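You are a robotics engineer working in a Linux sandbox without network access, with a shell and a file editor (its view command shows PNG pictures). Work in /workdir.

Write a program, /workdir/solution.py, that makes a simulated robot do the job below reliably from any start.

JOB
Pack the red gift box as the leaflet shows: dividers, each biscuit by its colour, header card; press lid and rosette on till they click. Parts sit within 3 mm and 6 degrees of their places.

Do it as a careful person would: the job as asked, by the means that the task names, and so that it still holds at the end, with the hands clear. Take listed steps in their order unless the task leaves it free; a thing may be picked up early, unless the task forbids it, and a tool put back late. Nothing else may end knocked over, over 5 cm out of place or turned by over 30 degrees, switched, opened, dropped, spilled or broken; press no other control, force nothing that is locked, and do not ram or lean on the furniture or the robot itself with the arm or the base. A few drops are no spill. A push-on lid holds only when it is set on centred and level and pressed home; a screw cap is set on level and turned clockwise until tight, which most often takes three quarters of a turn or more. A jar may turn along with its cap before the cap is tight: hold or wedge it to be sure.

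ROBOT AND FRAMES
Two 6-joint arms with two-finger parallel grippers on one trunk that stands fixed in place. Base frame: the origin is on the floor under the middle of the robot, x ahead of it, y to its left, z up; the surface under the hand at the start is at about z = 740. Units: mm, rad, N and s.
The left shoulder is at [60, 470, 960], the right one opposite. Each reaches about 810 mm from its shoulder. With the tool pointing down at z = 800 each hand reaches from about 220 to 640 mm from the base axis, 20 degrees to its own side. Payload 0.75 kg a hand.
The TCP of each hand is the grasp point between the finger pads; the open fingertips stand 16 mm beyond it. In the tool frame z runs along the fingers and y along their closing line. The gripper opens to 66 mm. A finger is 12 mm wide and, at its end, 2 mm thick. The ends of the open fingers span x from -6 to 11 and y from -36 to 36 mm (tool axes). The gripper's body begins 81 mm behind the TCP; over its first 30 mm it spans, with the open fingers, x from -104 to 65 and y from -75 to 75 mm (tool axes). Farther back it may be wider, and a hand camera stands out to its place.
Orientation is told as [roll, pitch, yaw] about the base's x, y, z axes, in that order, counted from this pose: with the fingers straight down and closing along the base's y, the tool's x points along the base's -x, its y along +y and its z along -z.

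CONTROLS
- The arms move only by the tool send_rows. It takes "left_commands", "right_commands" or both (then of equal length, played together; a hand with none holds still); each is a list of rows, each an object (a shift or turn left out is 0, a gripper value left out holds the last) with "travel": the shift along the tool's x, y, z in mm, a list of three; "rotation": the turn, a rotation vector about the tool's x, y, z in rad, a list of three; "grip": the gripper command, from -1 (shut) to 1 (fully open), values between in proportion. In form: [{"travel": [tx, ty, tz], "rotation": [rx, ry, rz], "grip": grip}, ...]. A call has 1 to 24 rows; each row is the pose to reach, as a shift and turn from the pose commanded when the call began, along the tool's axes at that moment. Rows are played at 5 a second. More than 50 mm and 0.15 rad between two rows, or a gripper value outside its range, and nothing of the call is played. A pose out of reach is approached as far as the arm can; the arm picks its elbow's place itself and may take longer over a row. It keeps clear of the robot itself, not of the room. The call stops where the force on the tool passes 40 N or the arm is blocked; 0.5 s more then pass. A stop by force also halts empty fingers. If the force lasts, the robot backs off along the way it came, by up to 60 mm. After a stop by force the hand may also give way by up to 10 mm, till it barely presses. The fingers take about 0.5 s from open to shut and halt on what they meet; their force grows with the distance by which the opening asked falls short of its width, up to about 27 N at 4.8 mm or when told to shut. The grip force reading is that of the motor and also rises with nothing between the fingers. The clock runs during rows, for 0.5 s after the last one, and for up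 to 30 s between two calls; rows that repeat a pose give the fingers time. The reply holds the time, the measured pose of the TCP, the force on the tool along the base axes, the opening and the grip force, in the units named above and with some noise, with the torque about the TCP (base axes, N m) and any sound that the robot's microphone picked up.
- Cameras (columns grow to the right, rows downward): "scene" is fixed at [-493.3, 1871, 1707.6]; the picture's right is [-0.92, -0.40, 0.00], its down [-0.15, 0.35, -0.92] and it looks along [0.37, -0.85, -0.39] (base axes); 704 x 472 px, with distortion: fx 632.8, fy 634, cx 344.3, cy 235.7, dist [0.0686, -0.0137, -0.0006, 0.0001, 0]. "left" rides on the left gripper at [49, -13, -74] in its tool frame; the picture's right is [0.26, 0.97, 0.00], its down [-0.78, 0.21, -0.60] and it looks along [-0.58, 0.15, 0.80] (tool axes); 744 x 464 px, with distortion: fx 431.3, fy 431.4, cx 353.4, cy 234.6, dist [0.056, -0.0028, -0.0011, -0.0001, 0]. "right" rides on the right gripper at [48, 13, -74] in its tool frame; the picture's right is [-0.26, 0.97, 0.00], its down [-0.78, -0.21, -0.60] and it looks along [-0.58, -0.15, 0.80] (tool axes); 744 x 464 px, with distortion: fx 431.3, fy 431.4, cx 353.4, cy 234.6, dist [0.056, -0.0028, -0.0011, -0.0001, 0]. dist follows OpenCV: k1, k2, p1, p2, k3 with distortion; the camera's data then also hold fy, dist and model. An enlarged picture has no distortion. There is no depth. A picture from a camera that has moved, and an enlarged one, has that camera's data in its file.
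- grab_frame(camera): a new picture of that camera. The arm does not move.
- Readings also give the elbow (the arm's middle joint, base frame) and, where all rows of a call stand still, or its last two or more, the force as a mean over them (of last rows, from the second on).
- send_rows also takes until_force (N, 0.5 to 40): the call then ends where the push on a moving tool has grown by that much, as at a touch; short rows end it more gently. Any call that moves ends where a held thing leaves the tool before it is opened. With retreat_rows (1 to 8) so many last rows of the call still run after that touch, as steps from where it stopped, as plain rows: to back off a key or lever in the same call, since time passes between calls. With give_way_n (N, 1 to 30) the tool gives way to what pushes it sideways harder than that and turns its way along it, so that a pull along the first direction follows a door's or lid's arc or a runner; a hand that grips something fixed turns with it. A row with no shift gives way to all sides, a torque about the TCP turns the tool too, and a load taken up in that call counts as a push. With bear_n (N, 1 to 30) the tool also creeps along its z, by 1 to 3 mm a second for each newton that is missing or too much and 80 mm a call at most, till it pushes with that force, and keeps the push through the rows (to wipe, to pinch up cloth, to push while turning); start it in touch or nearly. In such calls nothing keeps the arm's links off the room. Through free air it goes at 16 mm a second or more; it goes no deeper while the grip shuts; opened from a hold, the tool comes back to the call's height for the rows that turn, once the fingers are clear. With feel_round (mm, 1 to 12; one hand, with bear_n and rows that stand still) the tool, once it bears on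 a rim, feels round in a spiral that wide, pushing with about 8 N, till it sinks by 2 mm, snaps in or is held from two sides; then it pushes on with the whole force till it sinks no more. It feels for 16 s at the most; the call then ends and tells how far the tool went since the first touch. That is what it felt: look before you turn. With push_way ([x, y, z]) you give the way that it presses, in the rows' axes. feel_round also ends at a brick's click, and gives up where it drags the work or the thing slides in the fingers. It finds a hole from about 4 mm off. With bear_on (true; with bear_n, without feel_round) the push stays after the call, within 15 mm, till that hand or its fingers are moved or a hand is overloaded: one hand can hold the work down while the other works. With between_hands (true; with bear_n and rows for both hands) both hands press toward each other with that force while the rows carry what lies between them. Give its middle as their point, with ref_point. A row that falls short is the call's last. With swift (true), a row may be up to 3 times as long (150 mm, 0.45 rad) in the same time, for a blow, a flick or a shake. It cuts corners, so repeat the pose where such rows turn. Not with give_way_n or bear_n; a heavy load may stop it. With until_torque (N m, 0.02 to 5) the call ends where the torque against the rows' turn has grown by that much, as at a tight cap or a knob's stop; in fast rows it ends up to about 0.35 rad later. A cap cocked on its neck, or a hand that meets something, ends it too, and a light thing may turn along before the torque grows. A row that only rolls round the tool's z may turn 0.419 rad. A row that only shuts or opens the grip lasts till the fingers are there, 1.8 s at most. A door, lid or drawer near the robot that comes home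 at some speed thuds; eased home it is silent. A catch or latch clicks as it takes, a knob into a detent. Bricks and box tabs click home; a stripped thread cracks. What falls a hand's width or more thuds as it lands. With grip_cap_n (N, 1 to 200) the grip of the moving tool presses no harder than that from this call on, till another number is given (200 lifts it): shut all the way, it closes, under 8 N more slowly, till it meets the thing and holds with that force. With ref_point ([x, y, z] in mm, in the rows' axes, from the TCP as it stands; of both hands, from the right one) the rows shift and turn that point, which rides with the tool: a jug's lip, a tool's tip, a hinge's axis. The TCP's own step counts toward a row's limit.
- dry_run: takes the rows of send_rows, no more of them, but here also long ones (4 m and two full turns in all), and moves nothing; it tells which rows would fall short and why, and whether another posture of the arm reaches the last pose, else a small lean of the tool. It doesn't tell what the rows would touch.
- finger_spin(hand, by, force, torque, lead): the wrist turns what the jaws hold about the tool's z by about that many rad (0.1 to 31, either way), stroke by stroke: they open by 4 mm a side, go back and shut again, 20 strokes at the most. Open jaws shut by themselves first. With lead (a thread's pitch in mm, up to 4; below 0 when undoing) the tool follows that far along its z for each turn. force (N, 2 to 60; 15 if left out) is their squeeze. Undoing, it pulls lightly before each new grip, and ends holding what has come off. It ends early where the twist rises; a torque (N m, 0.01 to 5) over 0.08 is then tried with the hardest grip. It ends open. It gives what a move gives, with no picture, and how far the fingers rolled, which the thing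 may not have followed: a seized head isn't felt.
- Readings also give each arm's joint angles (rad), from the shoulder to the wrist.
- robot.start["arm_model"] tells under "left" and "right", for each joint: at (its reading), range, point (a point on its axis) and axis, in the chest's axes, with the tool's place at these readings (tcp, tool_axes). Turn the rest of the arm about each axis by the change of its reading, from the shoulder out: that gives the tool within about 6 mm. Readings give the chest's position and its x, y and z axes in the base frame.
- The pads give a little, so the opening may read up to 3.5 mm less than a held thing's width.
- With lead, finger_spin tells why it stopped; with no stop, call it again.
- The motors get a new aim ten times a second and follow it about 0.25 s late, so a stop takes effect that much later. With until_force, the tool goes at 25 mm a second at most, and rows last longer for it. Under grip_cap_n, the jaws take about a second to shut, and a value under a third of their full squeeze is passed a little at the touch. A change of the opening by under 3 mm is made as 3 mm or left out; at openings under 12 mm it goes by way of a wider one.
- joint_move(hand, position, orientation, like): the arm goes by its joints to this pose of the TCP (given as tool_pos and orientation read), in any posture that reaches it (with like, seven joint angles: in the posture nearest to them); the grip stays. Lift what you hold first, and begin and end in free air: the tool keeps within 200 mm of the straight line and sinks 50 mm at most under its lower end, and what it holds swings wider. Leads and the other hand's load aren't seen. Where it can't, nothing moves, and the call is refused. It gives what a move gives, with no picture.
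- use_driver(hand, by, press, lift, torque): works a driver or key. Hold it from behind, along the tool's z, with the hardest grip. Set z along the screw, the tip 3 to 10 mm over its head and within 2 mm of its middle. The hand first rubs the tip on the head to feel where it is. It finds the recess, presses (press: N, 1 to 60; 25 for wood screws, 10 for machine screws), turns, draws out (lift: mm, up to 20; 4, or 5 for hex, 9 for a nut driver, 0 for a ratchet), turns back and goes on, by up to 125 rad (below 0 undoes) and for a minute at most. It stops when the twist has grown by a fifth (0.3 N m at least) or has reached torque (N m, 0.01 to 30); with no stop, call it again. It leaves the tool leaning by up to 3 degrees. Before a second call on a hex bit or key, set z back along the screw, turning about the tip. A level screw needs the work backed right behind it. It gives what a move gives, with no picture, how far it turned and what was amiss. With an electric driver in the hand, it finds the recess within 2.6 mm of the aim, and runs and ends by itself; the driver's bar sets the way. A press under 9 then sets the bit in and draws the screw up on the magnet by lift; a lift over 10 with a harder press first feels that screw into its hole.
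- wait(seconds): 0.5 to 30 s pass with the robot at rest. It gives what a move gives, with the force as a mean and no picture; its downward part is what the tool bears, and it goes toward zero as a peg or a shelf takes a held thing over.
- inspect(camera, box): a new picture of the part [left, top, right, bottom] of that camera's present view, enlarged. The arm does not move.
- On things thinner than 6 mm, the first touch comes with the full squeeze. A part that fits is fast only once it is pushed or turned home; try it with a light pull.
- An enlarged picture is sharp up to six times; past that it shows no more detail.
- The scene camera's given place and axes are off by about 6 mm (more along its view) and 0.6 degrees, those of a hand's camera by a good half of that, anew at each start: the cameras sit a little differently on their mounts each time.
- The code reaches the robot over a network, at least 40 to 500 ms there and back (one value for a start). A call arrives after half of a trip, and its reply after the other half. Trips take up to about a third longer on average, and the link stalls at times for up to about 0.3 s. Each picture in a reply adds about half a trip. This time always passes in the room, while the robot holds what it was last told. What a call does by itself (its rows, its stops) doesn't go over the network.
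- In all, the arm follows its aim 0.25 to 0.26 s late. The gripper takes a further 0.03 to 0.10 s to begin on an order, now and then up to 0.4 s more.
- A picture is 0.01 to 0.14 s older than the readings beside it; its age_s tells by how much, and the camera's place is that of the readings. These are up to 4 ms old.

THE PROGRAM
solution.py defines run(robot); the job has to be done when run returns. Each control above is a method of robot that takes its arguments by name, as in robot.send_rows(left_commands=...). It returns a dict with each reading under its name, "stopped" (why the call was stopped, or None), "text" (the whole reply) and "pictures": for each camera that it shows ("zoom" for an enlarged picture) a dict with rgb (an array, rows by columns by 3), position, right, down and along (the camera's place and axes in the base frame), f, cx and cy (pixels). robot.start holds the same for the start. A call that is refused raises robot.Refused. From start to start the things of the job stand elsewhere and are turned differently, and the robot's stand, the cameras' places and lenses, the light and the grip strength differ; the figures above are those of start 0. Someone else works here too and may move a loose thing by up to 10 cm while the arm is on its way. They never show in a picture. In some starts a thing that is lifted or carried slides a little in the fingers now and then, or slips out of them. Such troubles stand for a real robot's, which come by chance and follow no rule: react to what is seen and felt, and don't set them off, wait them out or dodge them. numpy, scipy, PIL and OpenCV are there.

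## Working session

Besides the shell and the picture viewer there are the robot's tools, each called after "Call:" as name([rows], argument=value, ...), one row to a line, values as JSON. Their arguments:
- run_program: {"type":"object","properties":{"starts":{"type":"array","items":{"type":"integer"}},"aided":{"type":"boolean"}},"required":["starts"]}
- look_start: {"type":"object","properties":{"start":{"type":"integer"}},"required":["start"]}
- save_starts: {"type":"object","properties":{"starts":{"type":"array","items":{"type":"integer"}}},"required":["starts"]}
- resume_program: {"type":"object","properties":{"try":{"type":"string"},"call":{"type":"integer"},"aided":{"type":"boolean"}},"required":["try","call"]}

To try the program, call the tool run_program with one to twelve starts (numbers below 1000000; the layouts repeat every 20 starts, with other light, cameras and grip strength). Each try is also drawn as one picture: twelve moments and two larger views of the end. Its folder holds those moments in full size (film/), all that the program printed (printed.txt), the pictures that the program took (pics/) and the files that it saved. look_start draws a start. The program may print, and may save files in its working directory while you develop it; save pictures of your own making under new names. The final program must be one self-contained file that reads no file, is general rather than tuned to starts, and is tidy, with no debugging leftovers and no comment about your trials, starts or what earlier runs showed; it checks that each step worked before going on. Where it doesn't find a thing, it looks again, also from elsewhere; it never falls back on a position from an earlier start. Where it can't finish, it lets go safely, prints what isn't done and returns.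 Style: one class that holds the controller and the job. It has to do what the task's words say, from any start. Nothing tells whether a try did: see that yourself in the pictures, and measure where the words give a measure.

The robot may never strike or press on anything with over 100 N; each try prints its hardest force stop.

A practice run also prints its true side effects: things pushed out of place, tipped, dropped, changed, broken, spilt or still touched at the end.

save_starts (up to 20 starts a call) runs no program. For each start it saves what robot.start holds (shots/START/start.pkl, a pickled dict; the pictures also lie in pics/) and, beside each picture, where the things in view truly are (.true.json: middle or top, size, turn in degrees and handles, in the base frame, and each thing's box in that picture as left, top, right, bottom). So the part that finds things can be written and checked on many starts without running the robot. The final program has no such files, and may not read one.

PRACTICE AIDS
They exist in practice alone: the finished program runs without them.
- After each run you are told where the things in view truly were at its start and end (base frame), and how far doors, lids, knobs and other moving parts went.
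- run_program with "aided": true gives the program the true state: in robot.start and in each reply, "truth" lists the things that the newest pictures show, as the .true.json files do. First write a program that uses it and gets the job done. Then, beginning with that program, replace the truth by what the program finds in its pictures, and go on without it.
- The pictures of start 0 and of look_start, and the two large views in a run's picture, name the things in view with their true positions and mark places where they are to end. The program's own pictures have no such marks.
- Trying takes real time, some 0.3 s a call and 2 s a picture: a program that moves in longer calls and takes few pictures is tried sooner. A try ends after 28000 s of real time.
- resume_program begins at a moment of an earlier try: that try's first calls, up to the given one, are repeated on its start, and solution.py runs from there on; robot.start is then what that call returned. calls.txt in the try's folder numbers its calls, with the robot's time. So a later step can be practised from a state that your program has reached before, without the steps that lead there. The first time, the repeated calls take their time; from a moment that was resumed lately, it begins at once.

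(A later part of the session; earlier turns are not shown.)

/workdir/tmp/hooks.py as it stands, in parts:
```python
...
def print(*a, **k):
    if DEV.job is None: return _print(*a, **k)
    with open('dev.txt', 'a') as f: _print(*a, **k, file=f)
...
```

Call:
run_program(starts=[2024,2025,2026,2027,2028,2029,2030,2031,2032,2033,2034,2035])

```text
start 2024: the program ran to its end; ended at 2248 s after 993 calls; force stops 0; side effects: none; picture: runs/066_start2024/film.png
truly, at the start (base frame, mm): long divider middle [364.0, -300.0, 762.0], turned -90.0 degrees; long divider middle [396.0, -300.0, 762.0], turned -90.0 degrees; short divider middle [268.0, -300.0, 762.0], turned -90.0 degrees; short divider middle [300.0, -300.0, 762.0], turned -90.0 degrees; short divider middle [332.0, -300.0, 762.0], turned -90.0 degrees; iced biscuit middle [353.0, 272.0, 752.0], turned -130.0 degrees; iced biscuit middle [306.0, 132.0, 752.0], turned -35.0 degrees; iced biscuit middle [295.0, 197.0, 752.0], turned -18.0 degrees; iced biscuit middle [277.0, 332.0, 752.0], turned 43.0 degrees; iced biscuit middle [364.0, 208.0, 752.0], turned 35.0 degrees; iced biscuit middle [344.0, 337.0, 752.0], turned 172.0 degrees; iced biscuit middle [287.0, 262.0, 752.0], turned -37.0 degrees; iced biscuit middle [427.0, 215.0, 752.0], turned -84.0 degrees; iced biscuit middle [421.0, 279.0, 752.0], turned 136.0 degrees; iced biscuit middle [369.0, 138.0, 752.0], turned -105.0 degrees; iced biscuit middle [436.0, 147.0, 752.0], turned -112.0 degrees
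truly, at the end (base frame, mm): long divider middle [465.0, -56.0, 758.0], turned -90.0 degrees; long divider middle [417.0, -56.0, 758.0], turned -90.0 degrees; short divider middle [440.0, -105.0, 758.0], turned -180.0 degrees; short divider middle [441.0, -56.0, 758.0], turned 180.0 degrees; short divider middle [441.0, -8.0, 758.0], turned 180.0 degrees; iced biscuit middle [393.0, 15.0, 752.0], turned -145.0 degrees; iced biscuit middle [488.0, -129.0, 752.0], turned -65.0 degrees; iced biscuit middle [441.0, -32.0, 752.0], turned -32.0 degrees; iced biscuit middle [392.0, -129.0, 752.0], turned 30.0 degrees; iced biscuit middle [393.0, -30.0, 752.0], turned 34.0 degrees; iced biscuit middle [489.0, 17.0, 752.0], turned -174.0 degrees; iced biscuit middle [488.0, -32.0, 752.0], turned 68.0 degrees; iced biscuit middle [441.0, -128.0, 752.0], turned 171.0 degrees; iced biscuit middle [392.0, -80.0, 752.0], turned 120.0 degrees; iced biscuit middle [441.0, -80.0, 752.0], turned -120.0 degrees; iced biscuit middle [489.0, -81.0, 752.0], turned -162.0 degrees
Trouble: the biscuit is not between the fingers
Trouble: the right arm met something on its way
Trouble: the lid is not between the fingers
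Trouble: the lid is not where it was
Trouble: the lid is not where it was
Trouble: the lid is not where it was
Trouble: the lid is not where it was
Trouble: no lid could be brought to its place
Not done: lid, rosette

start 2025: the program ran to its end; ended at 1960 s after 931 calls; force stops 0; side effects: none; picture: runs/066_start2025/film.png
truly, at the start (base frame, mm): long divider middle [364.0, -350.0, 762.0], turned -90.0 degrees; long divider middle [396.0, -350.0, 762.0], turned -90.0 degrees; short divider middle [268.0, -350.0, 762.0], turned -90.0 degrees; short divider middle [300.0, -350.0, 762.0], turned -90.0 degrees; short divider middle [332.0, -350.0, 762.0], turned -90.0 degrees; iced biscuit middle [404.0, 256.0, 752.0], turned -142.0 degrees; iced biscuit middle [329.0, 129.0, 752.0], turned -47.0 degrees; iced biscuit middle [332.0, 194.0, 752.0], turned -30.0 degrees; iced biscuit middle [342.0, 330.0, 752.0], turned 31.0 degrees; iced biscuit middle [401.0, 191.0, 752.0], turned 23.0 degrees; iced biscuit middle [408.0, 322.0, 752.0], turned 160.0 degrees; iced biscuit middle [338.0, 260.0, 752.0], turned -49.0 degrees; iced biscuit middle [465.0, 186.0, 752.0], turned -96.0 degrees; iced biscuit middle [472.0, 250.0, 752.0], turned 124.0 degrees; iced biscuit middle [392.0, 121.0, 752.0], turned -116.0 degrees; iced biscuit middle [460.0, 117.0, 752.0], turned -124.0 degrees
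truly, at the end (base frame, mm): long divider middle [465.0, -105.0, 758.0], turned -90.0 degrees; long divider middle [417.0, -105.0, 758.0], turned -90.0 degrees; short divider middle [441.0, -152.0, 758.0], turned -180.0 degrees; short divider middle [441.0, -56.0, 758.0], turned -180.0 degrees; short divider middle [441.0, -105.0, 758.0], turned -180.0 degrees; iced biscuit middle [394.0, -33.0, 752.0], turned -156.0 degrees; iced biscuit middle [393.0, -80.0, 752.0], turned -62.0 degrees; iced biscuit middle [489.0, -31.0, 752.0], turned -119.0 degrees; iced biscuit middle [392.0, -177.0, 752.0], turned -28.0 degrees; iced biscuit middle [490.0, -176.0, 752.0], turned -22.0 degrees; iced biscuit middle [393.0, -129.0, 752.0], turned 85.0 degrees; iced biscuit middle [490.0, -80.0, 752.0], turned -78.0 degrees; iced biscuit middle [442.0, -176.0, 752.0], turned -141.0 degrees; iced biscuit middle [441.0, -82.0, 752.0], turned 94.0 degrees; iced biscuit middle [440.0, -128.0, 752.0], turned 133.0 degrees; iced biscuit middle [489.0, -128.0, 752.0], turned -141.0 degrees
Trouble: the rosette is not between the fingers
The box is packed.

start 2026: the program ran to its end; ended at 2428 s after 1021 calls; force stops 0; side effects: none; picture: runs/066_start2026/film.png
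truly, at the start (base frame, mm): long divider middle [464.0, -300.0, 762.0], turned -90.0 degrees; long divider middle [496.0, -300.0, 762.0], turned -90.0 degrees; short divider middle [368.0, -300.0, 762.0], turned -90.0 degrees; short divider middle [400.0, -300.0, 762.0], turned -90.0 degrees; short divider middle [432.0, -300.0, 762.0], turned -90.0 degrees; iced biscuit middle [472.0, 256.0, 752.0], turned -147.0 degrees; iced biscuit middle [386.0, 135.0, 752.0], turned -52.0 degrees; iced biscuit middle [394.0, 200.0, 752.0], turned -35.0 degrees; iced biscuit middle [416.0, 335.0, 752.0], turned 27.0 degrees; iced biscuit middle [463.0, 191.0, 752.0], turned 18.0 degrees; iced biscuit middle [482.0, 321.0, 752.0], turned 155.0 degrees; iced biscuit middle [406.0, 266.0, 752.0], turned -54.0 degrees; iced biscuit middle [526.0, 180.0, 752.0], turned -101.0 degrees; iced biscuit middle [538.0, 244.0, 752.0], turned 119.0 degrees; iced biscuit middle [448.0, 122.0, 752.0], turned -121.0 degrees; iced biscuit middle [515.0, 112.0, 752.0], turned -129.0 degrees
truly, at the end (base frame, mm): long divider middle [518.0, -56.0, 758.0], turned -90.0 degrees; long divider middle [567.0, -56.0, 758.0], turned -90.0 degrees; short divider middle [542.0, -56.0, 758.0], turned -180.0 degrees; short divider middle [542.0, -9.0, 758.0], turned 0.0 degrees; short divider middle [543.0, -104.0, 758.0], turned 180.0 degrees; iced biscuit middle [496.0, 15.0, 752.0], turned -162.0 degrees; iced biscuit middle [590.0, -128.0, 752.0], turned -67.0 degrees; iced biscuit middle [494.0, -79.0, 752.0], turned -80.0 degrees; iced biscuit middle [494.0, -128.0, 752.0], turned -47.0 degrees; iced biscuit middle [542.0, 16.0, 752.0], turned 3.0 degrees; iced biscuit middle [543.0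, -33.0, 752.0], turned 139.0 degrees; iced biscuit middle [544.0, -80.0, 752.0], turned -107.0 degrees; iced biscuit middle [543.0, -127.0, 752.0], turned -150.0 degrees; iced biscuit middle [590.0, 21.0, 752.0], turned 159.0 degrees; iced biscuit middle [591.0, -33.0, 752.0], turned -151.0 degrees; iced biscuit middle [590.0, -80.0, 752.0], turned -114.0 degrees
Trouble: no finger gets at the biscuit
Trouble: no finger gets at the biscuit
Trouble: no finger gets at the biscuit
Trouble: no finger gets at the biscuit
Trouble: no finger gets at the biscuit
Trouble: no finger gets at the biscuit
Trouble: a biscuit is not seen to lie in its place
Trouble: the rosette is not where it was
The box is packed.

start 2027: the program ran to its end; ended at 1456 s after 794 calls; force stops 0; side effects: none; picture: runs/066_start2027/film.png
truly, at the start (base frame, mm): long divider middle [414.0, -250.0, 762.0], turned -90.0 degrees; long divider middle [446.0, -250.0, 762.0], turned -90.0 degrees; short divider middle [318.0, -250.0, 762.0], turned -90.0 degrees; short divider middle [350.0, -250.0, 762.0], turned -90.0 degrees; short divider middle [382.0, -250.0, 762.0], turned -90.0 degrees; iced biscuit middle [501.0, 345.0, 752.0], turned -136.0 degrees; iced biscuit middle [440.0, 210.0, 752.0], turned -41.0 degrees; iced biscuit middle [436.0, 276.0, 752.0], turned -24.0 degrees; iced biscuit middle [431.0, 412.0, 752.0], turned 38.0 degrees; iced biscuit middle [506.0, 280.0, 752.0], turned 29.0 degrees; iced biscuit middle [498.0, 411.0, 752.0], turned 166.0 degrees; iced biscuit middle [435.0, 342.0, 752.0], turned -43.0 degrees; iced biscuit middle [569.0, 281.0, 752.0], turned -89.0 degrees; iced biscuit middle [569.0, 346.0, 752.0], turned 130.0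 degrees; iced biscuit middle [504.0, 210.0, 752.0], turned -110.0 degrees; iced biscuit middle [572.0, 213.0, 752.0], turned -118.0 degrees
truly, at the end (base frame, mm): long divider middle [466.0, -5.0, 758.0], turned -90.0 degrees; long divider middle [515.0, -5.0, 758.0], turned -90.0 degrees; short divider middle [491.0, 43.0, 758.0], turned -180.0 degrees; short divider middle [491.0, -53.0, 758.0], turned -180.0 degrees; short divider middle [491.0, -5.0, 758.0], turned -180.0 degrees; iced biscuit middle [442.0, 67.0, 752.0], turned -165.0 degrees; iced biscuit middle [443.0, 19.0, 752.0], turned -55.0 degrees; iced biscuit middle [442.0, -30.0, 752.0], turned -38.0 degrees; iced biscuit middle [538.0, 19.0, 752.0], turned 98.0 degrees; iced biscuit middle [491.0, 66.0, 752.0], turned 15.0 degrees; iced biscuit middle [490.0, 18.0, 752.0], turned 137.0 degrees; iced biscuit middle [491.0, -28.0, 752.0], turned 33.0 degrees; iced biscuit middle [540.0, -29.0, 752.0], turned -179.0 degrees; iced biscuit middle [538.0, 67.0, 752.0], turned 101.0 degrees; iced biscuit middle [442.0, -77.0, 752.0], turned -124.0 degrees; iced biscuit middle [491.0, -77.0, 752.0], turned -118.0 degrees
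The box is packed.

start 2028: the program ran to its end; ended at 1919 s after 992 calls; force stops 0; side effects: none; picture: runs/066_start2028/film.png
truly, at the start (base frame, mm): long divider middle [414.0, -250.0, 762.0], turned -90.0 degrees; long divider middle [446.0, -250.0, 762.0], turned -90.0 degrees; short divider middle [318.0, -250.0, 762.0], turned -90.0 degrees; short divider middle [350.0, -250.0, 762.0], turned -90.0 degrees; short divider middle [382.0, -250.0, 762.0], turned -90.0 degrees; iced biscuit middle [432.0, 318.0, 752.0], turned -150.0 degrees; iced biscuit middle [339.0, 203.0, 752.0], turned -55.0 degrees; iced biscuit middle [352.0, 267.0, 752.0], turned -38.0 degrees; iced biscuit middle [382.0, 400.0, 752.0], turned 23.0 degrees; iced biscuit middle [420.0, 254.0, 752.0], turned 15.0 degrees; iced biscuit middle [446.0, 382.0, 752.0], turned 151.0 degrees; iced biscuit middle [367.0, 332.0, 752.0], turned -57.0 degrees; iced biscuit middle [482.0, 239.0, 752.0], turned -104.0 degrees; iced biscuit middle [498.0, 301.0, 752.0], turned 115.0 degrees; iced biscuit middle [401.0, 186.0, 752.0], turned -125.0 degrees; iced biscuit middle [467.0, 172.0, 752.0], turned -133.0 degrees
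truly, at the end (base frame, mm): long divider middle [468.0, -6.0, 758.0], turned -89.0 degrees; long divider middle [516.0, -5.0, 758.0], turned -89.0 degrees; short divider middle [492.0, 42.0, 758.0], turned -179.0 degrees; short divider middle [492.0, -6.0, 758.0], turned -179.0 degrees; short divider middle [493.0, -54.0, 758.0], turned -179.0 degrees; iced biscuit middle [443.0, 66.0, 752.0], turned -166.0 degrees; iced biscuit middle [443.0, 19.0, 752.0], turned -55.0 degrees; iced biscuit middle [539.0, 67.0, 752.0], turned -24.0 degrees; iced biscuit middle [539.0, 20.0, 752.0], turned 98.0 degrees; iced biscuit middle [491.0, 66.0, 752.0], turned 1.0 degrees; iced biscuit middle [443.0, -31.0, 752.0], turned 121.0 degrees; iced biscuit middle [491.0, -30.0, 752.0], turned 33.0 degrees; iced biscuit middle [540.0, -29.0, 752.0], turned -29.0 degrees; iced biscuit middle [491.0, 18.0, 752.0], turned 101.0 degrees; iced biscuit middle [444.0, -78.0, 752.0], turned -110.0 degrees; iced biscuit middle [492.0, -77.0, 752.0], turned -59.0 degrees
Trouble: the right arm cannot reach along its way
Trouble: the right arm cannot reach its goal
Trouble: the right arm cannot reach its goal
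The box is packed.

start 2029: the program ran to its end; ended at 1837 s after 827 calls; force stops 0; side effects: none; picture: runs/066_start2029/film.png
truly, at the start (base frame, mm): long divider middle [364.0, -300.0, 762.0], turned -90.0 degrees; long divider middle [396.0, -300.0, 762.0], turned -90.0 degrees; short divider middle [268.0, -300.0, 762.0], turned -90.0 degrees; short divider middle [300.0, -300.0, 762.0], turned -90.0 degrees; short divider middle [332.0, -300.0, 762.0], turned -90.0 degrees; iced biscuit middle [391.0, 292.0, 752.0], turned -152.0 degrees; iced biscuit middle [294.0, 179.0, 752.0], turned -57.0 degrees; iced biscuit middle [309.0, 243.0, 752.0], turned -40.0 degrees; iced biscuit middle [342.0, 375.0, 752.0], turned 21.0 degrees; iced biscuit middle [377.0, 228.0, 752.0], turned 13.0 degrees; iced biscuit middle [406.0, 356.0, 752.0], turned 150.0 degrees; iced biscuit middle [326.0, 307.0, 752.0], turned -59.0 degrees; iced biscuit middle [438.0, 212.0, 752.0], turned -106.0 degrees; iced biscuit middle [456.0, 274.0, 752.0], turned 114.0 degrees; iced biscuit middle [355.0, 161.0, 752.0], turned -126.0 degrees; iced biscuit middle [421.0, 145.0, 752.0], turned -134.0 degrees
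truly, at the end (base frame, mm): long divider middle [465.0, -56.0, 758.0], turned -90.0 degrees; long divider middle [418.0, -55.0, 758.0], turned -90.0 degrees; short divider middle [442.0, -104.0, 758.0], turned -180.0 degrees; short divider middle [442.0, -56.0, 758.0], turned -180.0 degrees; short divider middle [442.0, -7.0, 758.0], turned -180.0 degrees; iced biscuit middle [394.0, 16.0, 752.0], turned -166.0 degrees; iced biscuit middle [441.0, 16.0, 752.0], turned -41.0 degrees; iced biscuit middle [489.0, 16.0, 752.0], turned -9.0 degrees; iced biscuit middle [393.0, -128.0, 752.0], turned -23.0 degrees; iced biscuit middle [392.0, -32.0, 752.0], turned 13.0 degrees; iced biscuit middle [441.0, -33.0, 752.0], turned 136.0 degrees; iced biscuit middle [489.0, -31.0, 752.0], turned 47.0 degrees; iced biscuit middle [442.0, -128.0, 752.0], turned -135.0 degrees; iced biscuit middle [393.0, -81.0, 752.0], turned 99.0 degrees; iced biscuit middle [442.0, -80.0, 752.0], turned -36.0 degrees; iced biscuit middle [489.0, -78.0, 752.0], turned -149.0 degrees
The box is packed.

start 2030: the program ran to its end; ended at 1645 s after 856 calls; force stops 0; side effects: none; picture: runs/066_start2030/film.png
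truly, at the start (base frame, mm): long divider middle [364.0, -400.0, 762.0], turned -90.0 degrees; long divider middle [396.0, -400.0, 762.0], turned -90.0 degrees; short divider middle [268.0, -400.0, 762.0], turned -90.0 degrees; short divider middle [300.0, -400.0, 762.0], turned -90.0 degrees; short divider middle [332.0, -400.0, 762.0], turned -90.0 degrees; iced biscuit middle [420.0, 199.0, 752.0], turned -127.0 degrees; iced biscuit middle [380.0, 56.0, 752.0], turned -32.0 degrees; iced biscuit middle [366.0, 120.0, 752.0], turned -15.0 degrees; iced biscuit middle [341.0, 254.0, 752.0], turned 46.0 degrees; iced biscuit middle [434.0, 135.0, 752.0], turned 38.0 degrees; iced biscuit middle [407.0, 263.0, 752.0], turned 175.0 degrees; iced biscuit middle [355.0, 185.0, 752.0], turned -34.0 degrees; iced biscuit middle [497.0, 146.0, 752.0], turned -81.0 degrees; iced biscuit middle [487.0, 210.0, 752.0], turned 139.0 degrees; iced biscuit middle [443.0, 65.0, 752.0], turned -101.0 degrees; iced biscuit middle [510.0, 78.0, 752.0], turned -109.0 degrees
truly, at the end (base frame, mm): long divider middle [464.0, -157.0, 758.0], turned -90.0 degrees; long divider middle [416.0, -156.0, 758.0], turned -90.0 degrees; short divider middle [441.0, -205.0, 758.0], turned 180.0 degrees; short divider middle [441.0, -108.0, 758.0], turned 180.0 degrees; short divider middle [440.0, -156.0, 758.0], turned 180.0 degrees; iced biscuit middle [441.0, -228.0, 752.0], turned -156.0 degrees; iced biscuit middle [392.0, -133.0, 752.0], turned -47.0 degrees; iced biscuit middle [392.0, -180.0, 752.0], turned -30.0 degrees; iced biscuit middle [441.0, -180.0, 752.0], turned 15.0 degrees; iced biscuit middle [440.0, -85.0, 752.0], turned 37.0 degrees; iced biscuit middle [440.0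, -132.0, 752.0], turned 148.0 degrees; iced biscuit middle [489.0, -132.0, 752.0], turned -64.0 degrees; iced biscuit middle [392.0, -85.0, 752.0], turned -81.0 degrees; iced biscuit middle [489.0, -84.0, 752.0], turned 93.0 degrees; iced biscuit middle [392.0, -228.0, 752.0], turned -27.0 degrees; iced biscuit middle [489.0, -180.0, 752.0], turned -140.0 degrees
The box is packed.

start 2031: the program ran to its end; ended at 1764 s after 830 calls; force stops 0; side effects: none; picture: runs/066_start2031/film.png
truly, at the start (base frame, mm): long divider middle [364.0, -300.0, 762.0], turned -90.0 degrees; long divider middle [396.0, -300.0, 762.0], turned -90.0 degrees; short divider middle [268.0, -300.0, 762.0], turned -90.0 degrees; short divider middle [300.0, -300.0, 762.0], turned -90.0 degrees; short divider middle [332.0, -300.0, 762.0], turned -90.0 degrees; iced biscuit middle [459.0, 257.0, 752.0], turned -139.0 degrees; iced biscuit middle [390.0, 126.0, 752.0], turned -44.0 degrees; iced biscuit middle [390.0, 192.0, 752.0], turned -27.0 degrees; iced biscuit middle [394.0, 328.0, 752.0], turned 34.0 degrees; iced biscuit middle [460.0, 192.0, 752.0], turned 26.0 degrees; iced biscuit middle [461.0, 323.0, 752.0], turned 163.0 degrees; iced biscuit middle [393.0, 258.0, 752.0], turned -46.0 degrees; iced biscuit middle [523.0, 189.0, 752.0], turned -93.0 degrees; iced biscuit middle [527.0, 254.0, 752.0], turned 126.0 degrees; iced biscuit middle [454.0, 122.0, 752.0], turned -114.0 degrees; iced biscuit middle [521.0, 120.0, 752.0], turned -122.0 degrees
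truly, at the end (base frame, mm): long divider middle [464.0, -56.0, 758.0], turned -90.0 degrees; long divider middle [416.0, -57.0, 758.0], turned -90.0 degrees; short divider middle [440.0, -105.0, 758.0], turned -180.0 degrees; short divider middle [441.0, -56.0, 758.0], turned -180.0 degrees; short divider middle [440.0, -8.0, 758.0], turned -180.0 degrees; iced biscuit middle [393.0, 15.0, 752.0], turned -153.0 degrees; iced biscuit middle [393.0, -33.0, 752.0], turned -44.0 degrees; iced biscuit middle [441.0, -33.0, 752.0], turned -27.0 degrees; iced biscuit middle [393.0, -129.0, 752.0], turned -10.0 degrees; iced biscuit middle [489.0, -128.0, 752.0], turned -2.0 degrees; iced biscuit middle [488.0, 16.0, 752.0], turned 132.0 degrees; iced biscuit middle [488.0, -33.0, 752.0], turned -151.0 degrees; iced biscuit middle [441.0, -129.0, 752.0], turned -117.0 degrees; iced biscuit middle [391.0, -81.0, 752.0], turned 111.0 degrees; iced biscuit middle [440.0, -80.0, 752.0], turned -114.0 degrees; iced biscuit middle [489.0, -80.0, 752.0], turned -118.0 degrees
The box is packed.

start 2032: the program ran to its end; ended at 2282 s after 990 calls; force stops 0; side effects: none; picture: runs/066_start2032/film.png
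truly, at the start (base frame, mm): long divider middle [414.0, -400.0, 762.0], turned -90.0 degrees; long divider middle [446.0, -400.0, 762.0], turned -90.0 degrees; short divider middle [318.0, -400.0, 762.0], turned -90.0 degrees; short divider middle [350.0, -400.0, 762.0], turned -90.0 degrees; short divider middle [382.0, -400.0, 762.0], turned -90.0 degrees; iced biscuit middle [479.0, 212.0, 752.0], turned -153.0 degrees; iced biscuit middle [380.0, 102.0, 752.0], turned -58.0 degrees; iced biscuit middle [396.0, 165.0, 752.0], turned -41.0 degrees; iced biscuit middle [433.0, 297.0, 752.0], turned 20.0 degrees; iced biscuit middle [464.0, 149.0, 752.0], turned 12.0 degrees; iced biscuit middle [496.0, 275.0, 752.0], turned 148.0 degrees; iced biscuit middle [415.0, 229.0, 752.0], turned -60.0 degrees; iced biscuit middle [525.0, 130.0, 752.0], turned -107.0 degrees; iced biscuit middle [544.0, 192.0, 752.0], turned 112.0 degrees; iced biscuit middle [441.0, 82.0, 752.0], turned -128.0 degrees; iced biscuit middle [506.0, 64.0, 752.0], turned -136.0 degrees
truly, at the end (base frame, mm): long divider middle [514.0, -156.0, 758.0], turned -90.0 degrees; long divider middle [466.0, -156.0, 758.0], turned -90.0 degrees; short divider middle [490.0, -108.0, 758.0], turned 180.0 degrees; short divider middle [490.0, -156.0, 758.0], turned 180.0 degrees; short divider middle [490.0, -204.0, 758.0], turned -180.0 degrees; iced biscuit middle [443.0, -84.0, 752.0], turned -172.0 degrees; iced biscuit middle [443.0, -132.0, 752.0], turned -74.0 degrees; iced biscuit middle [442.0, -179.0, 752.0], turned -71.0 degrees; iced biscuit middle [491.0, -180.0, 752.0], turned -11.0 degrees; iced biscuit middle [490.0, -84.0, 752.0], turned -19.0 degrees; iced biscuit middle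 [490.0, -132.0, 752.0], turned 103.0 degrees; iced biscuit middle [539.0, -133.0, 752.0], turned -106.0 degrees; iced biscuit middle [491.0, -228.0, 752.0], turned -138.0 degrees; iced biscuit middle [538.0, -84.0, 752.0], turned 66.0 degrees; iced biscuit middle [443.0, -228.0, 752.0], turned -143.0 degrees; iced biscuit middle [539.0, -179.0, 752.0], turned -136.0 degrees
The box is packed.

start 2033: the program ran to its end; ended at 1395 s after 758 calls; force stops 0; side effects: none; picture: runs/066_start2033/film.png
truly, at the start (base frame, mm): long divider middle [364.0, -200.0, 762.0], turned -90.0 degrees; long divider middle [396.0, -200.0, 762.0], turned -90.0 degrees; short divider middle [268.0, -200.0, 762.0], turned -90.0 degrees; short divider middle [300.0, -200.0, 762.0], turned -90.0 degrees; short divider middle [332.0, -200.0, 762.0], turned -90.0 degrees; iced biscuit middle [404.0, 415.0, 752.0], turned -140.0 degrees; iced biscuit middle [333.0, 285.0, 752.0], turned -45.0 degrees; iced biscuit middle [333.0, 351.0, 752.0], turned -28.0 degrees; iced biscuit middle [339.0, 487.0, 752.0], turned 33.0 degrees; iced biscuit middle [403.0, 351.0, 752.0], turned 25.0 degrees; iced biscuit middle [405.0, 481.0, 752.0], turned 162.0 degrees; iced biscuit middle [337.0, 417.0, 752.0], turned -47.0 degrees; iced biscuit middle [467.0, 347.0, 752.0], turned -94.0 degrees; iced biscuit middle [471.0, 411.0, 752.0], turned 126.0 degrees; iced biscuit middle [396.0, 280.0, 752.0], turned -114.0 degrees; iced biscuit middle [464.0, 278.0, 752.0], turned -122.0 degrees
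truly, at the end (base frame, mm): long divider middle [418.0, 46.0, 758.0], turned -90.0 degrees; long divider middle [466.0, 46.0, 758.0], turned -90.0 degrees; short divider middle [442.0, -2.0, 758.0], turned -180.0 degrees; short divider middle [442.0, 94.0, 758.0], turned -180.0 degrees; short divider middle [442.0, 46.0, 758.0], turned -180.0 degrees; iced biscuit middle [394.0, 119.0, 752.0], turned -171.0 degrees; iced biscuit middle [442.0, 22.0, 752.0], turned -12.0 degrees; iced biscuit middle [442.0, 118.0, 752.0], turned -5.0 degrees; iced biscuit middle [442.0, 69.0, 752.0], turned 118.0 degrees; iced biscuit middle [442.0, -26.0, 752.0], turned -123.0 degrees; iced biscuit middle [491.0, 118.0, 752.0], turned 95.0 degrees; iced biscuit middle [394.0, -26.0, 752.0], turned -129.0 degrees; iced biscuit middle [490.0, 23.0, 752.0], turned -138.0 degrees; iced biscuit middle [489.0, -26.0, 752.0], turned -109.0 degrees; header card middle [530.0, 48.0, 779.0], turned -90.0 degrees; box lid middle [442.0, 47.0, 781.0], turned -90.0 degrees
The box is packed.

start 2034: the program ran to its end; ended at 1510 s after 789 calls; force stops 0; side effects: none; picture: runs/066_start2034/film.png
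truly, at the start (base frame, mm): long divider middle [414.0, -300.0, 762.0], turned -90.0 degrees; long divider middle [446.0, -300.0, 762.0], turned -90.0 degrees; short divider middle [318.0, -300.0, 762.0], turned -90.0 degrees; short divider middle [350.0, -300.0, 762.0], turned -90.0 degrees; short divider middle [382.0, -300.0, 762.0], turned -90.0 degrees; iced biscuit middle [496.0, 279.0, 752.0], turned -133.0 degrees; iced biscuit middle [442.0, 141.0, 752.0], turned -38.0 degrees; iced biscuit middle [434.0, 207.0, 752.0], turned -21.0 degrees; iced biscuit middle [423.0, 343.0, 752.0], turned 41.0 degrees; iced biscuit middle [504.0, 215.0, 752.0], turned 32.0 degrees; iced biscuit middle [490.0, 345.0, 752.0], turned 169.0 degrees; iced biscuit middle [430.0, 273.0, 752.0], turned -40.0 degrees; iced biscuit middle [567.0, 219.0, 752.0], turned -87.0 degrees; iced biscuit middle [564.0, 284.0, 752.0], turned 133.0 degrees; iced biscuit middle [506.0, 144.0, 752.0], turned -107.0 degrees; iced biscuit middle [573.0, 151.0, 752.0], turned -115.0 degrees
truly, at the end (base frame, mm): long divider middle [516.0, -56.0, 758.0], turned 90.0 degrees; long divider middle [468.0, -56.0, 758.0], turned -90.0 degrees; short divider middle [492.0, -8.0, 758.0], turned -180.0 degrees; short divider middle [492.0, -104.0, 758.0], turned -180.0 degrees; short divider middle [492.0, -56.0, 758.0], turned -180.0 degrees; iced biscuit middle [444.0, 16.0, 752.0], turned -150.0 degrees; iced biscuit middle [443.0, -33.0, 752.0], turned -37.0 degrees; iced biscuit middle [491.0, -32.0, 752.0], turned -36.0 degrees; iced biscuit middle [444.0, -129.0, 752.0], turned -20.0 degrees; iced biscuit middle [541.0, -127.0, 752.0], turned -14.0 degrees; iced biscuit middle [540.0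, 17.0, 752.0], turned 153.0 degrees; iced biscuit middle [492.0, -80.0, 752.0], turned -85.0 degrees; iced biscuit middle [492.0, -128.0, 752.0], turned -132.0 degrees; iced biscuit middle [443.0, -80.0, 752.0], turned 118.0 degrees; iced biscuit middle [540.0, -31.0, 752.0], turned -108.0 degrees; iced biscuit middle [539.0, -81.0, 752.0], turned -161.0 degrees
Trouble: the rosette is not where it was
The box is packed.

start 2035: the program ran to its end; ended at 1473 s after 808 calls; force stops 0; side effects: none; picture: runs/066_start2035/film.png
truly, at the start (base frame, mm): long divider middle [414.0, -250.0, 762.0], turned -90.0 degrees; long divider middle [446.0, -250.0, 762.0], turned -90.0 degrees; short divider middle [318.0, -250.0, 762.0], turned -90.0 degrees; short divider middle [350.0, -250.0, 762.0], turned -90.0 degrees; short divider middle [382.0, -250.0, 762.0], turned -90.0 degrees; iced biscuit middle [465.0, 338.0, 752.0], turned -131.0 degrees; iced biscuit middle [415.0, 199.0, 752.0], turned -36.0 degrees; iced biscuit middle [405.0, 264.0, 752.0], turned -19.0 degrees; iced biscuit middle [390.0, 399.0, 752.0], turned 42.0 degrees; iced biscuit middle [474.0, 274.0, 752.0], turned 34.0 degrees; iced biscuit middle [457.0, 404.0, 752.0], turned 171.0 degrees; iced biscuit middle [399.0, 330.0, 752.0], turned -38.0 degrees; iced biscuit middle [538.0, 280.0, 752.0], turned -85.0 degrees; iced biscuit middle [532.0, 344.0, 752.0], turned 134.0 degrees; iced biscuit middle [478.0, 204.0, 752.0], turned -106.0 degrees; iced biscuit middle [545.0, 212.0, 752.0], turned -114.0 degrees
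truly, at the end (base frame, mm): long divider middle [467.0, -6.0, 758.0], turned -90.0 degrees; long divider middle [515.0, -6.0, 758.0], turned -90.0 degrees; short divider middle [491.0, 42.0, 758.0], turned -180.0 degrees; short divider middle [491.0, -55.0, 758.0], turned -180.0 degrees; short divider middle [491.0, -6.0, 758.0], turned -180.0 degrees; iced biscuit middle [443.0, 65.0, 752.0], turned -161.0 degrees; iced biscuit middle [492.0, 65.0, 752.0], turned -36.0 degrees; iced biscuit middle [443.0, -32.0, 752.0], turned -34.0 degrees; iced biscuit middle [539.0, 17.0, 752.0], turned 117.0 degrees; iced biscuit middle [442.0, 17.0, 752.0], turned 19.0 degrees; iced biscuit middle [491.0, 17.0, 752.0], turned 141.0 degrees; iced biscuit middle [491.0, -31.0, 752.0], turned 37.0 degrees; iced biscuit middle [539.0, -31.0, 752.0], turned -116.0 degrees; iced biscuit middle [539.0, 65.0, 752.0], turned 105.0 degrees; iced biscuit middle [443.0, -78.0, 752.0], turned -120.0 degrees; iced biscuit middle [491.0, -79.0, 752.0], turned -145.0 degrees
The box is packed.
```

View /workdir/runs/066_start2024/film.png

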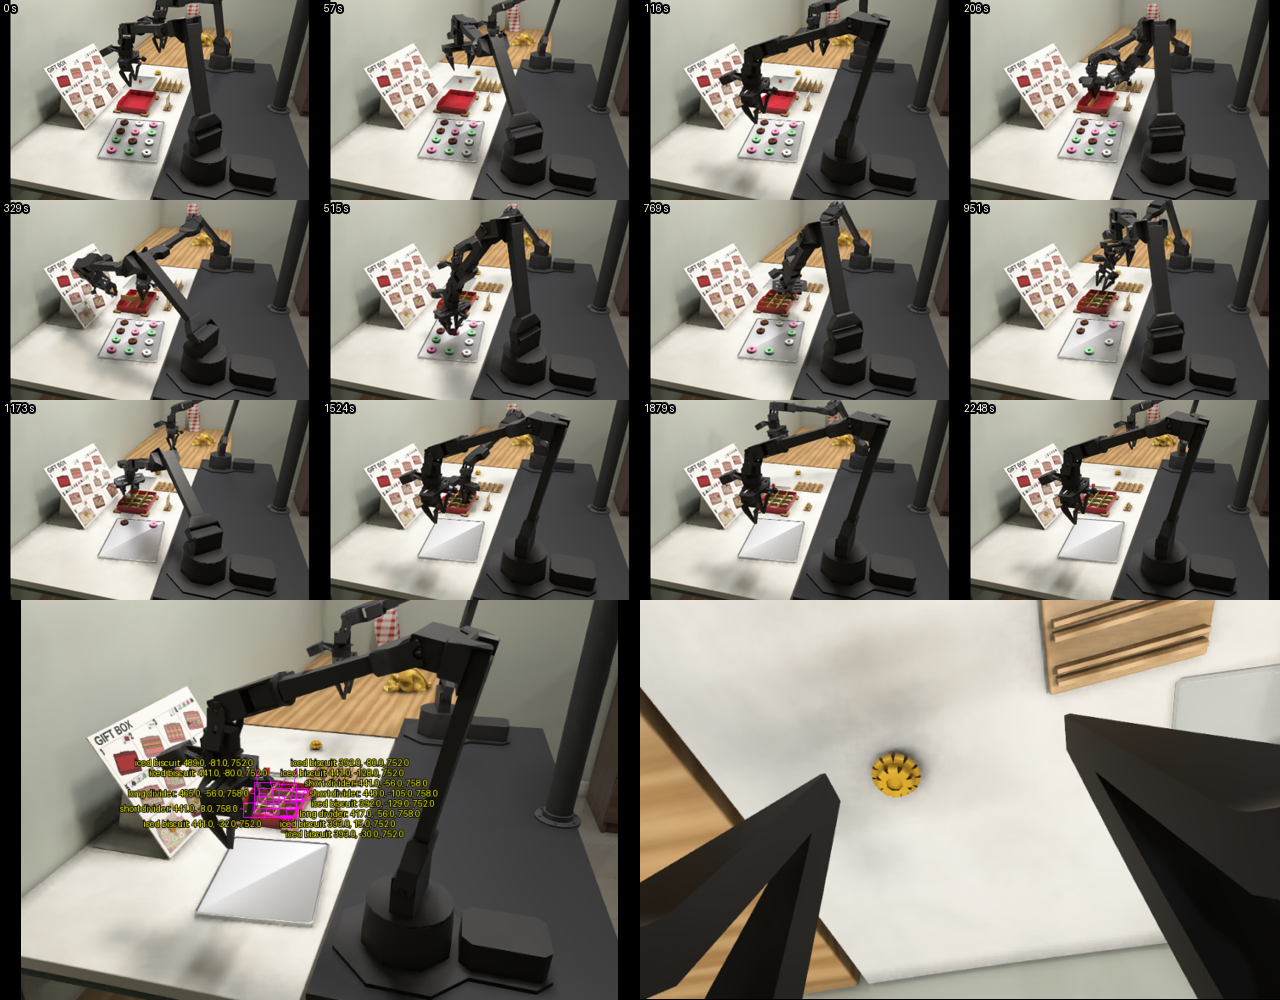

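```bash
cd /workdir; cat tmp/cs.py; grep -n "left the tool\|thud\|heard" runs/066_start2024/calls.txt | head; sed -n 1,5p runs/066_start2024/calls.txt | cut -c1-200; ls runs/066_start2024/pics | tail -5; ls runs/066_start2024
```

```text
import sys,glob,cv2,numpy as np
run,a,b=sys.argv[1],int(sys.argv[2]),int(sys.argv[3])
P=[p for p in sorted(glob.glob('runs/%s/pics/*.png'%run)) if a<=int(p.split('/')[-1].split('_')[0])<=b]
ims=[]
for p in P:
    im=cv2.resize(cv2.imread(p)[::-1,::-1],(266,166)); cv2.putText(im,p.split('/')[-1][:-4],(4,14),0,0.5,(0,255,255),2); ims.append(im)
while len(ims)%6: ims.append(0*ims[0])
cv2.imwrite('tmp/a.jpg',np.vstack([np.hstack(ims[i:i+6]) for i in range(0,len(ims),6)]),[1,85]); print(len(P))
1 1.1 s joint_move
2 2.2 s joint_move
3 5.7 s send_rows
4 7.0 s send_rows
5 7.4 s inspect
992_zoom.png
995_zoom.json
995_zoom.png
998_zoom.json
998_zoom.png
calls.txt
film
film.png
pics
printed.txt
solution.py
```

```bash
cd /workdir; ls runs/066_start2024/pics/*.png | sed 's/.*\///; s/_.*//' | awk '$1>830' | tr '\n' ' '; python tmp/cs.py 066_start2024 845 935; awk '$1>=845 && $1<=885' runs/066_start2024/calls.txt | tr '\n' ';'
```

```text
1000 1002 1004 1006 1008 1010 1013 1015 1017 1019 1021 1023 1025 1027 1030 1033 1035 1038 1040 1042 1044 1046 1049 1051 1053 1055 1057 1059 1061 841 843 845 847 850 852 854 856 860 862 865 867 869 871 874 876 879 881 883 885 888 890 893 895 898 901 903 905 907 909 911 913 916 918 920 922 924 926 928 931 933 935 937 939 941 944 947 949 951 953 955 957 959 962 964 966 968 970 972 974 977 979 981 983 985 987 989 992 995 998 40
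845 1909.2 s inspect;846 1912.8 s send_rows;847 1913.3 s inspect;848 1917.5 s send_rows;849 1922.4 s send_rows;850 1922.8 s inspect;851 1926.1 s send_rows;852 1926.5 s inspect;853 1929.8 s send_rows;854 1930.2 s inspect;855 1934.1 s send_rows;856 1934.4 s inspect;857 1937.6 s send_rows;858 1938.0 s inspect;859 1941.5 s send_rows;860 1941.9 s inspect;861 1945.6 s send_rows;862 1946.0 s inspect;863 1950.9 s send_rows;864 1956.0 s send_rows;865 1956.4 s inspect;866 1959.9 s send_rows;867 1960.3 s inspect;868 1963.6 s send_rows;869 1964.0 s inspect;870 1967.6 s send_rows;871 1968.0 s inspect;872 1971.3 s send_rows;873 1971.7 s inspect;874 1975.1 s send_rows;875 1975.5 s inspect;876 1979.2 s send_rows;877 1979.5 s inspect;878 1983.8 s send_rows;879 1987.9 s send_rows;880 1988.4 s inspect;881 1991.6 s send_rows;882 1992.0 s inspect;883 1995.3 s send_rows;884 1995.7 s inspect;885 1999.5 s send_rows;
```

View /workdir/tmp/a.jpg

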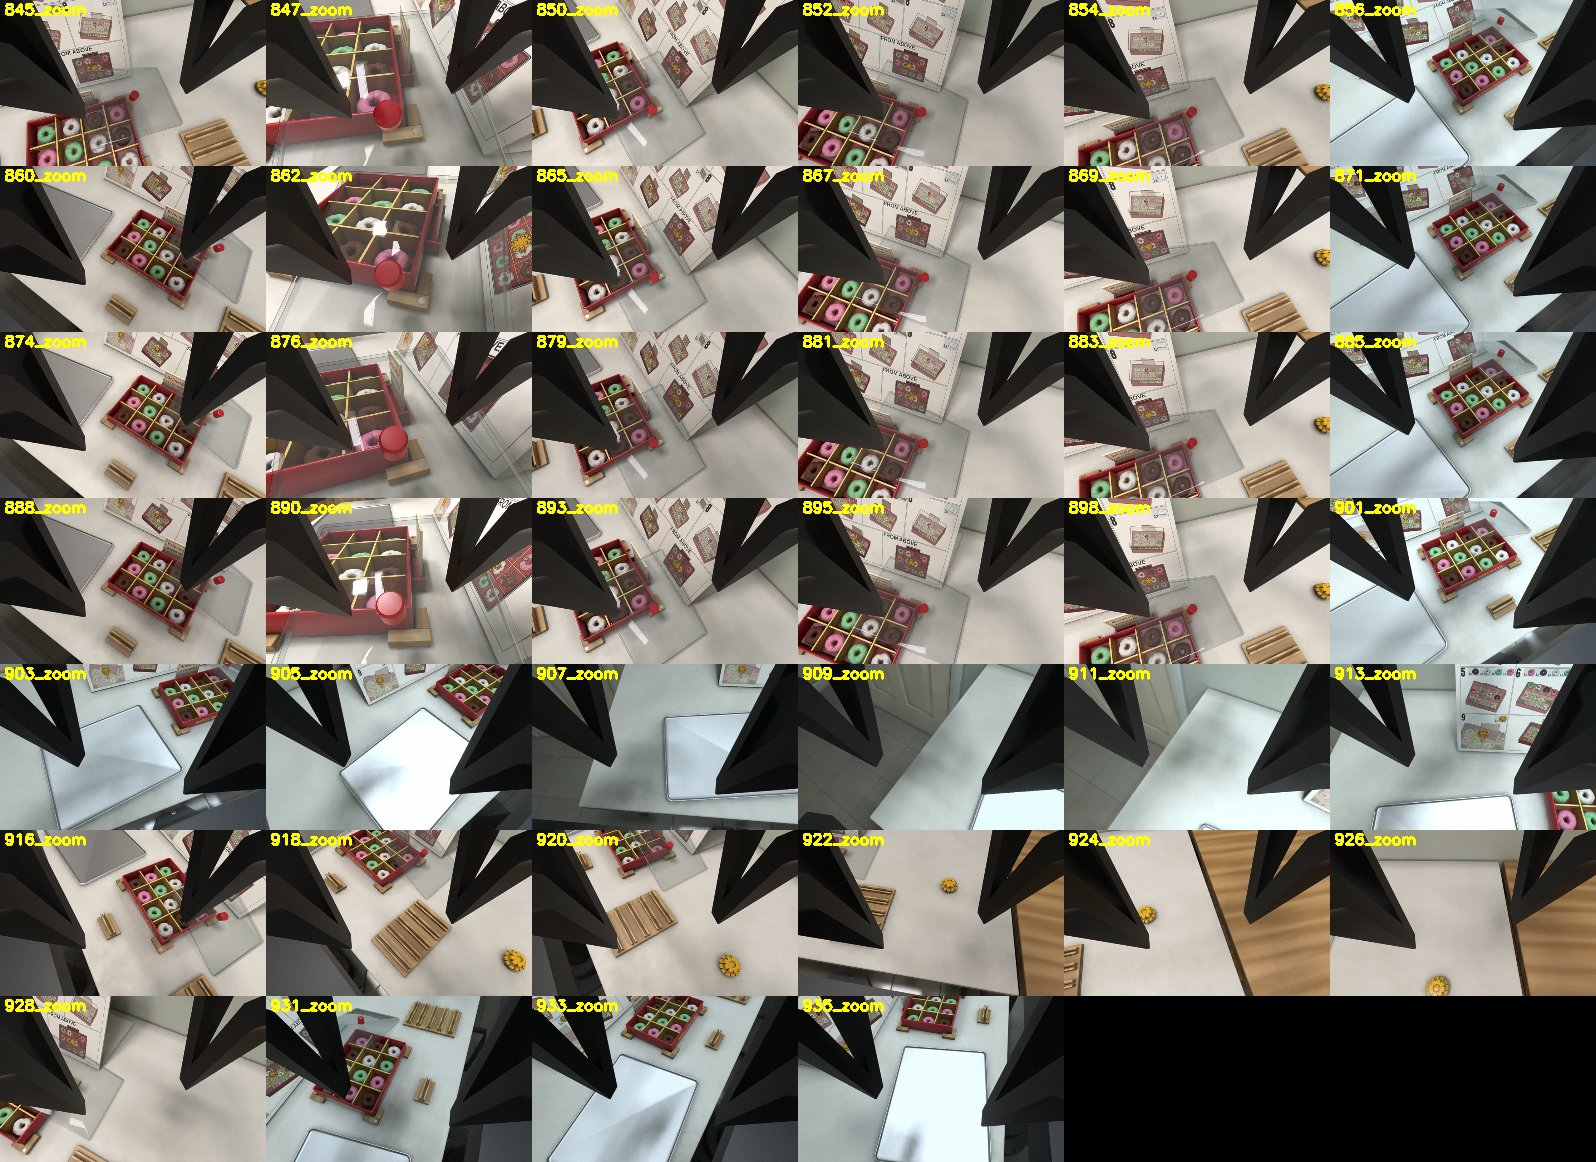

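```bash
cd /workdir; python - <<'E'
import re
L=[l.split() for l in open('runs/066_start2026/calls.txt')]
print(len(L))
E
python tmp/cs.py 066_start2026 760 905; ls runs/066_start2026/pics/*.png | sed 's/.*\///; s/_.*//' | awk '$1>760 && $1<905' | tr '\n' ' '; for r in 065_start146 064_start126 064_start106 064_start118 064_start138; do echo == $r; grep -A14 "PICK biscuit.*to \[ *48\. *\(72\|24\)\." runs/$r/dev.txt | grep "PICK\|LEFT\|OFFSET" | cut -c1-170; done
```

```text
1021
31
768 769 772 773 780 781 784 787 790 804 814 817 820 823 826 830 833 850 853 856 859 863 866 869 872 875 878 880 897 901 903 == 065_start146
PICK biscuit green left cost 4.9 at [480.15 319.52]  to [48. 72. 12.] offset 0.0 tilt 0.60 call 537 view 168
PICK biscuit white right cost 5.5 at [444.15 123.02]  to [48. 24. 12.] offset 0.0 tilt 0.75 call 566 view 177
== 064_start126
PICK biscuit green left cost 4.9 at [480.52 319.16]  to [48. 72. 12.] offset 0.0 tilt 0.60 call 585 view 166
OFFSET [-2.97  0.41  0.  ]
PICK biscuit white right cost 4.9 at [367.46  31.9 ]  to [48. 24. 12.] offset 0.0 tilt 0.60 call 637 view 178
OFFSET [-2.07 -2.17  0.  ]
== 064_start106
PICK biscuit green left cost 4.9 at [480.87 318.66]  to [48. 72. 12.] offset 0.0 tilt 0.60 call 564 view 166
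OFFSET [ 0.32 -2.98  0.  ]
PICK biscuit white right cost 5.0 at [446.37 119.16]  to [48. 24. 12.] offset 0.0 tilt 0.75 call 595 view 175
OFFSET [ 2.14 -2.1   0.  ]
== 064_start118
PICK biscuit green left cost 3.8 at [471.54 403.69]  to [48. 72. 12.] offset 0.0 tilt 0.45 call 564 view 175
OFFSET [-2.42 -1.78  0.  ]
PICK biscuit white left cost 4.4 at [405.54 396.19]  to [48. 24. 12.] offset 0.0 tilt 0.60 call 593 view 184
OFFSET [2.88 0.85 0.  ]
== 064_start138
PICK biscuit green left cost 3.8 at [471.98 403.83]  to [48. 72. 12.] offset 0.0 tilt 0.45 call 592 view 171
OFFSET [-0.02 -3.    0.  ]
PICK biscuit white left cost 4.4 at [404.48 397.83]  to [48. 24. 12.] offset 0.0 tilt 0.60 call 628 view 180
OFFSET [ 0.17 -3.    0.  ]
```

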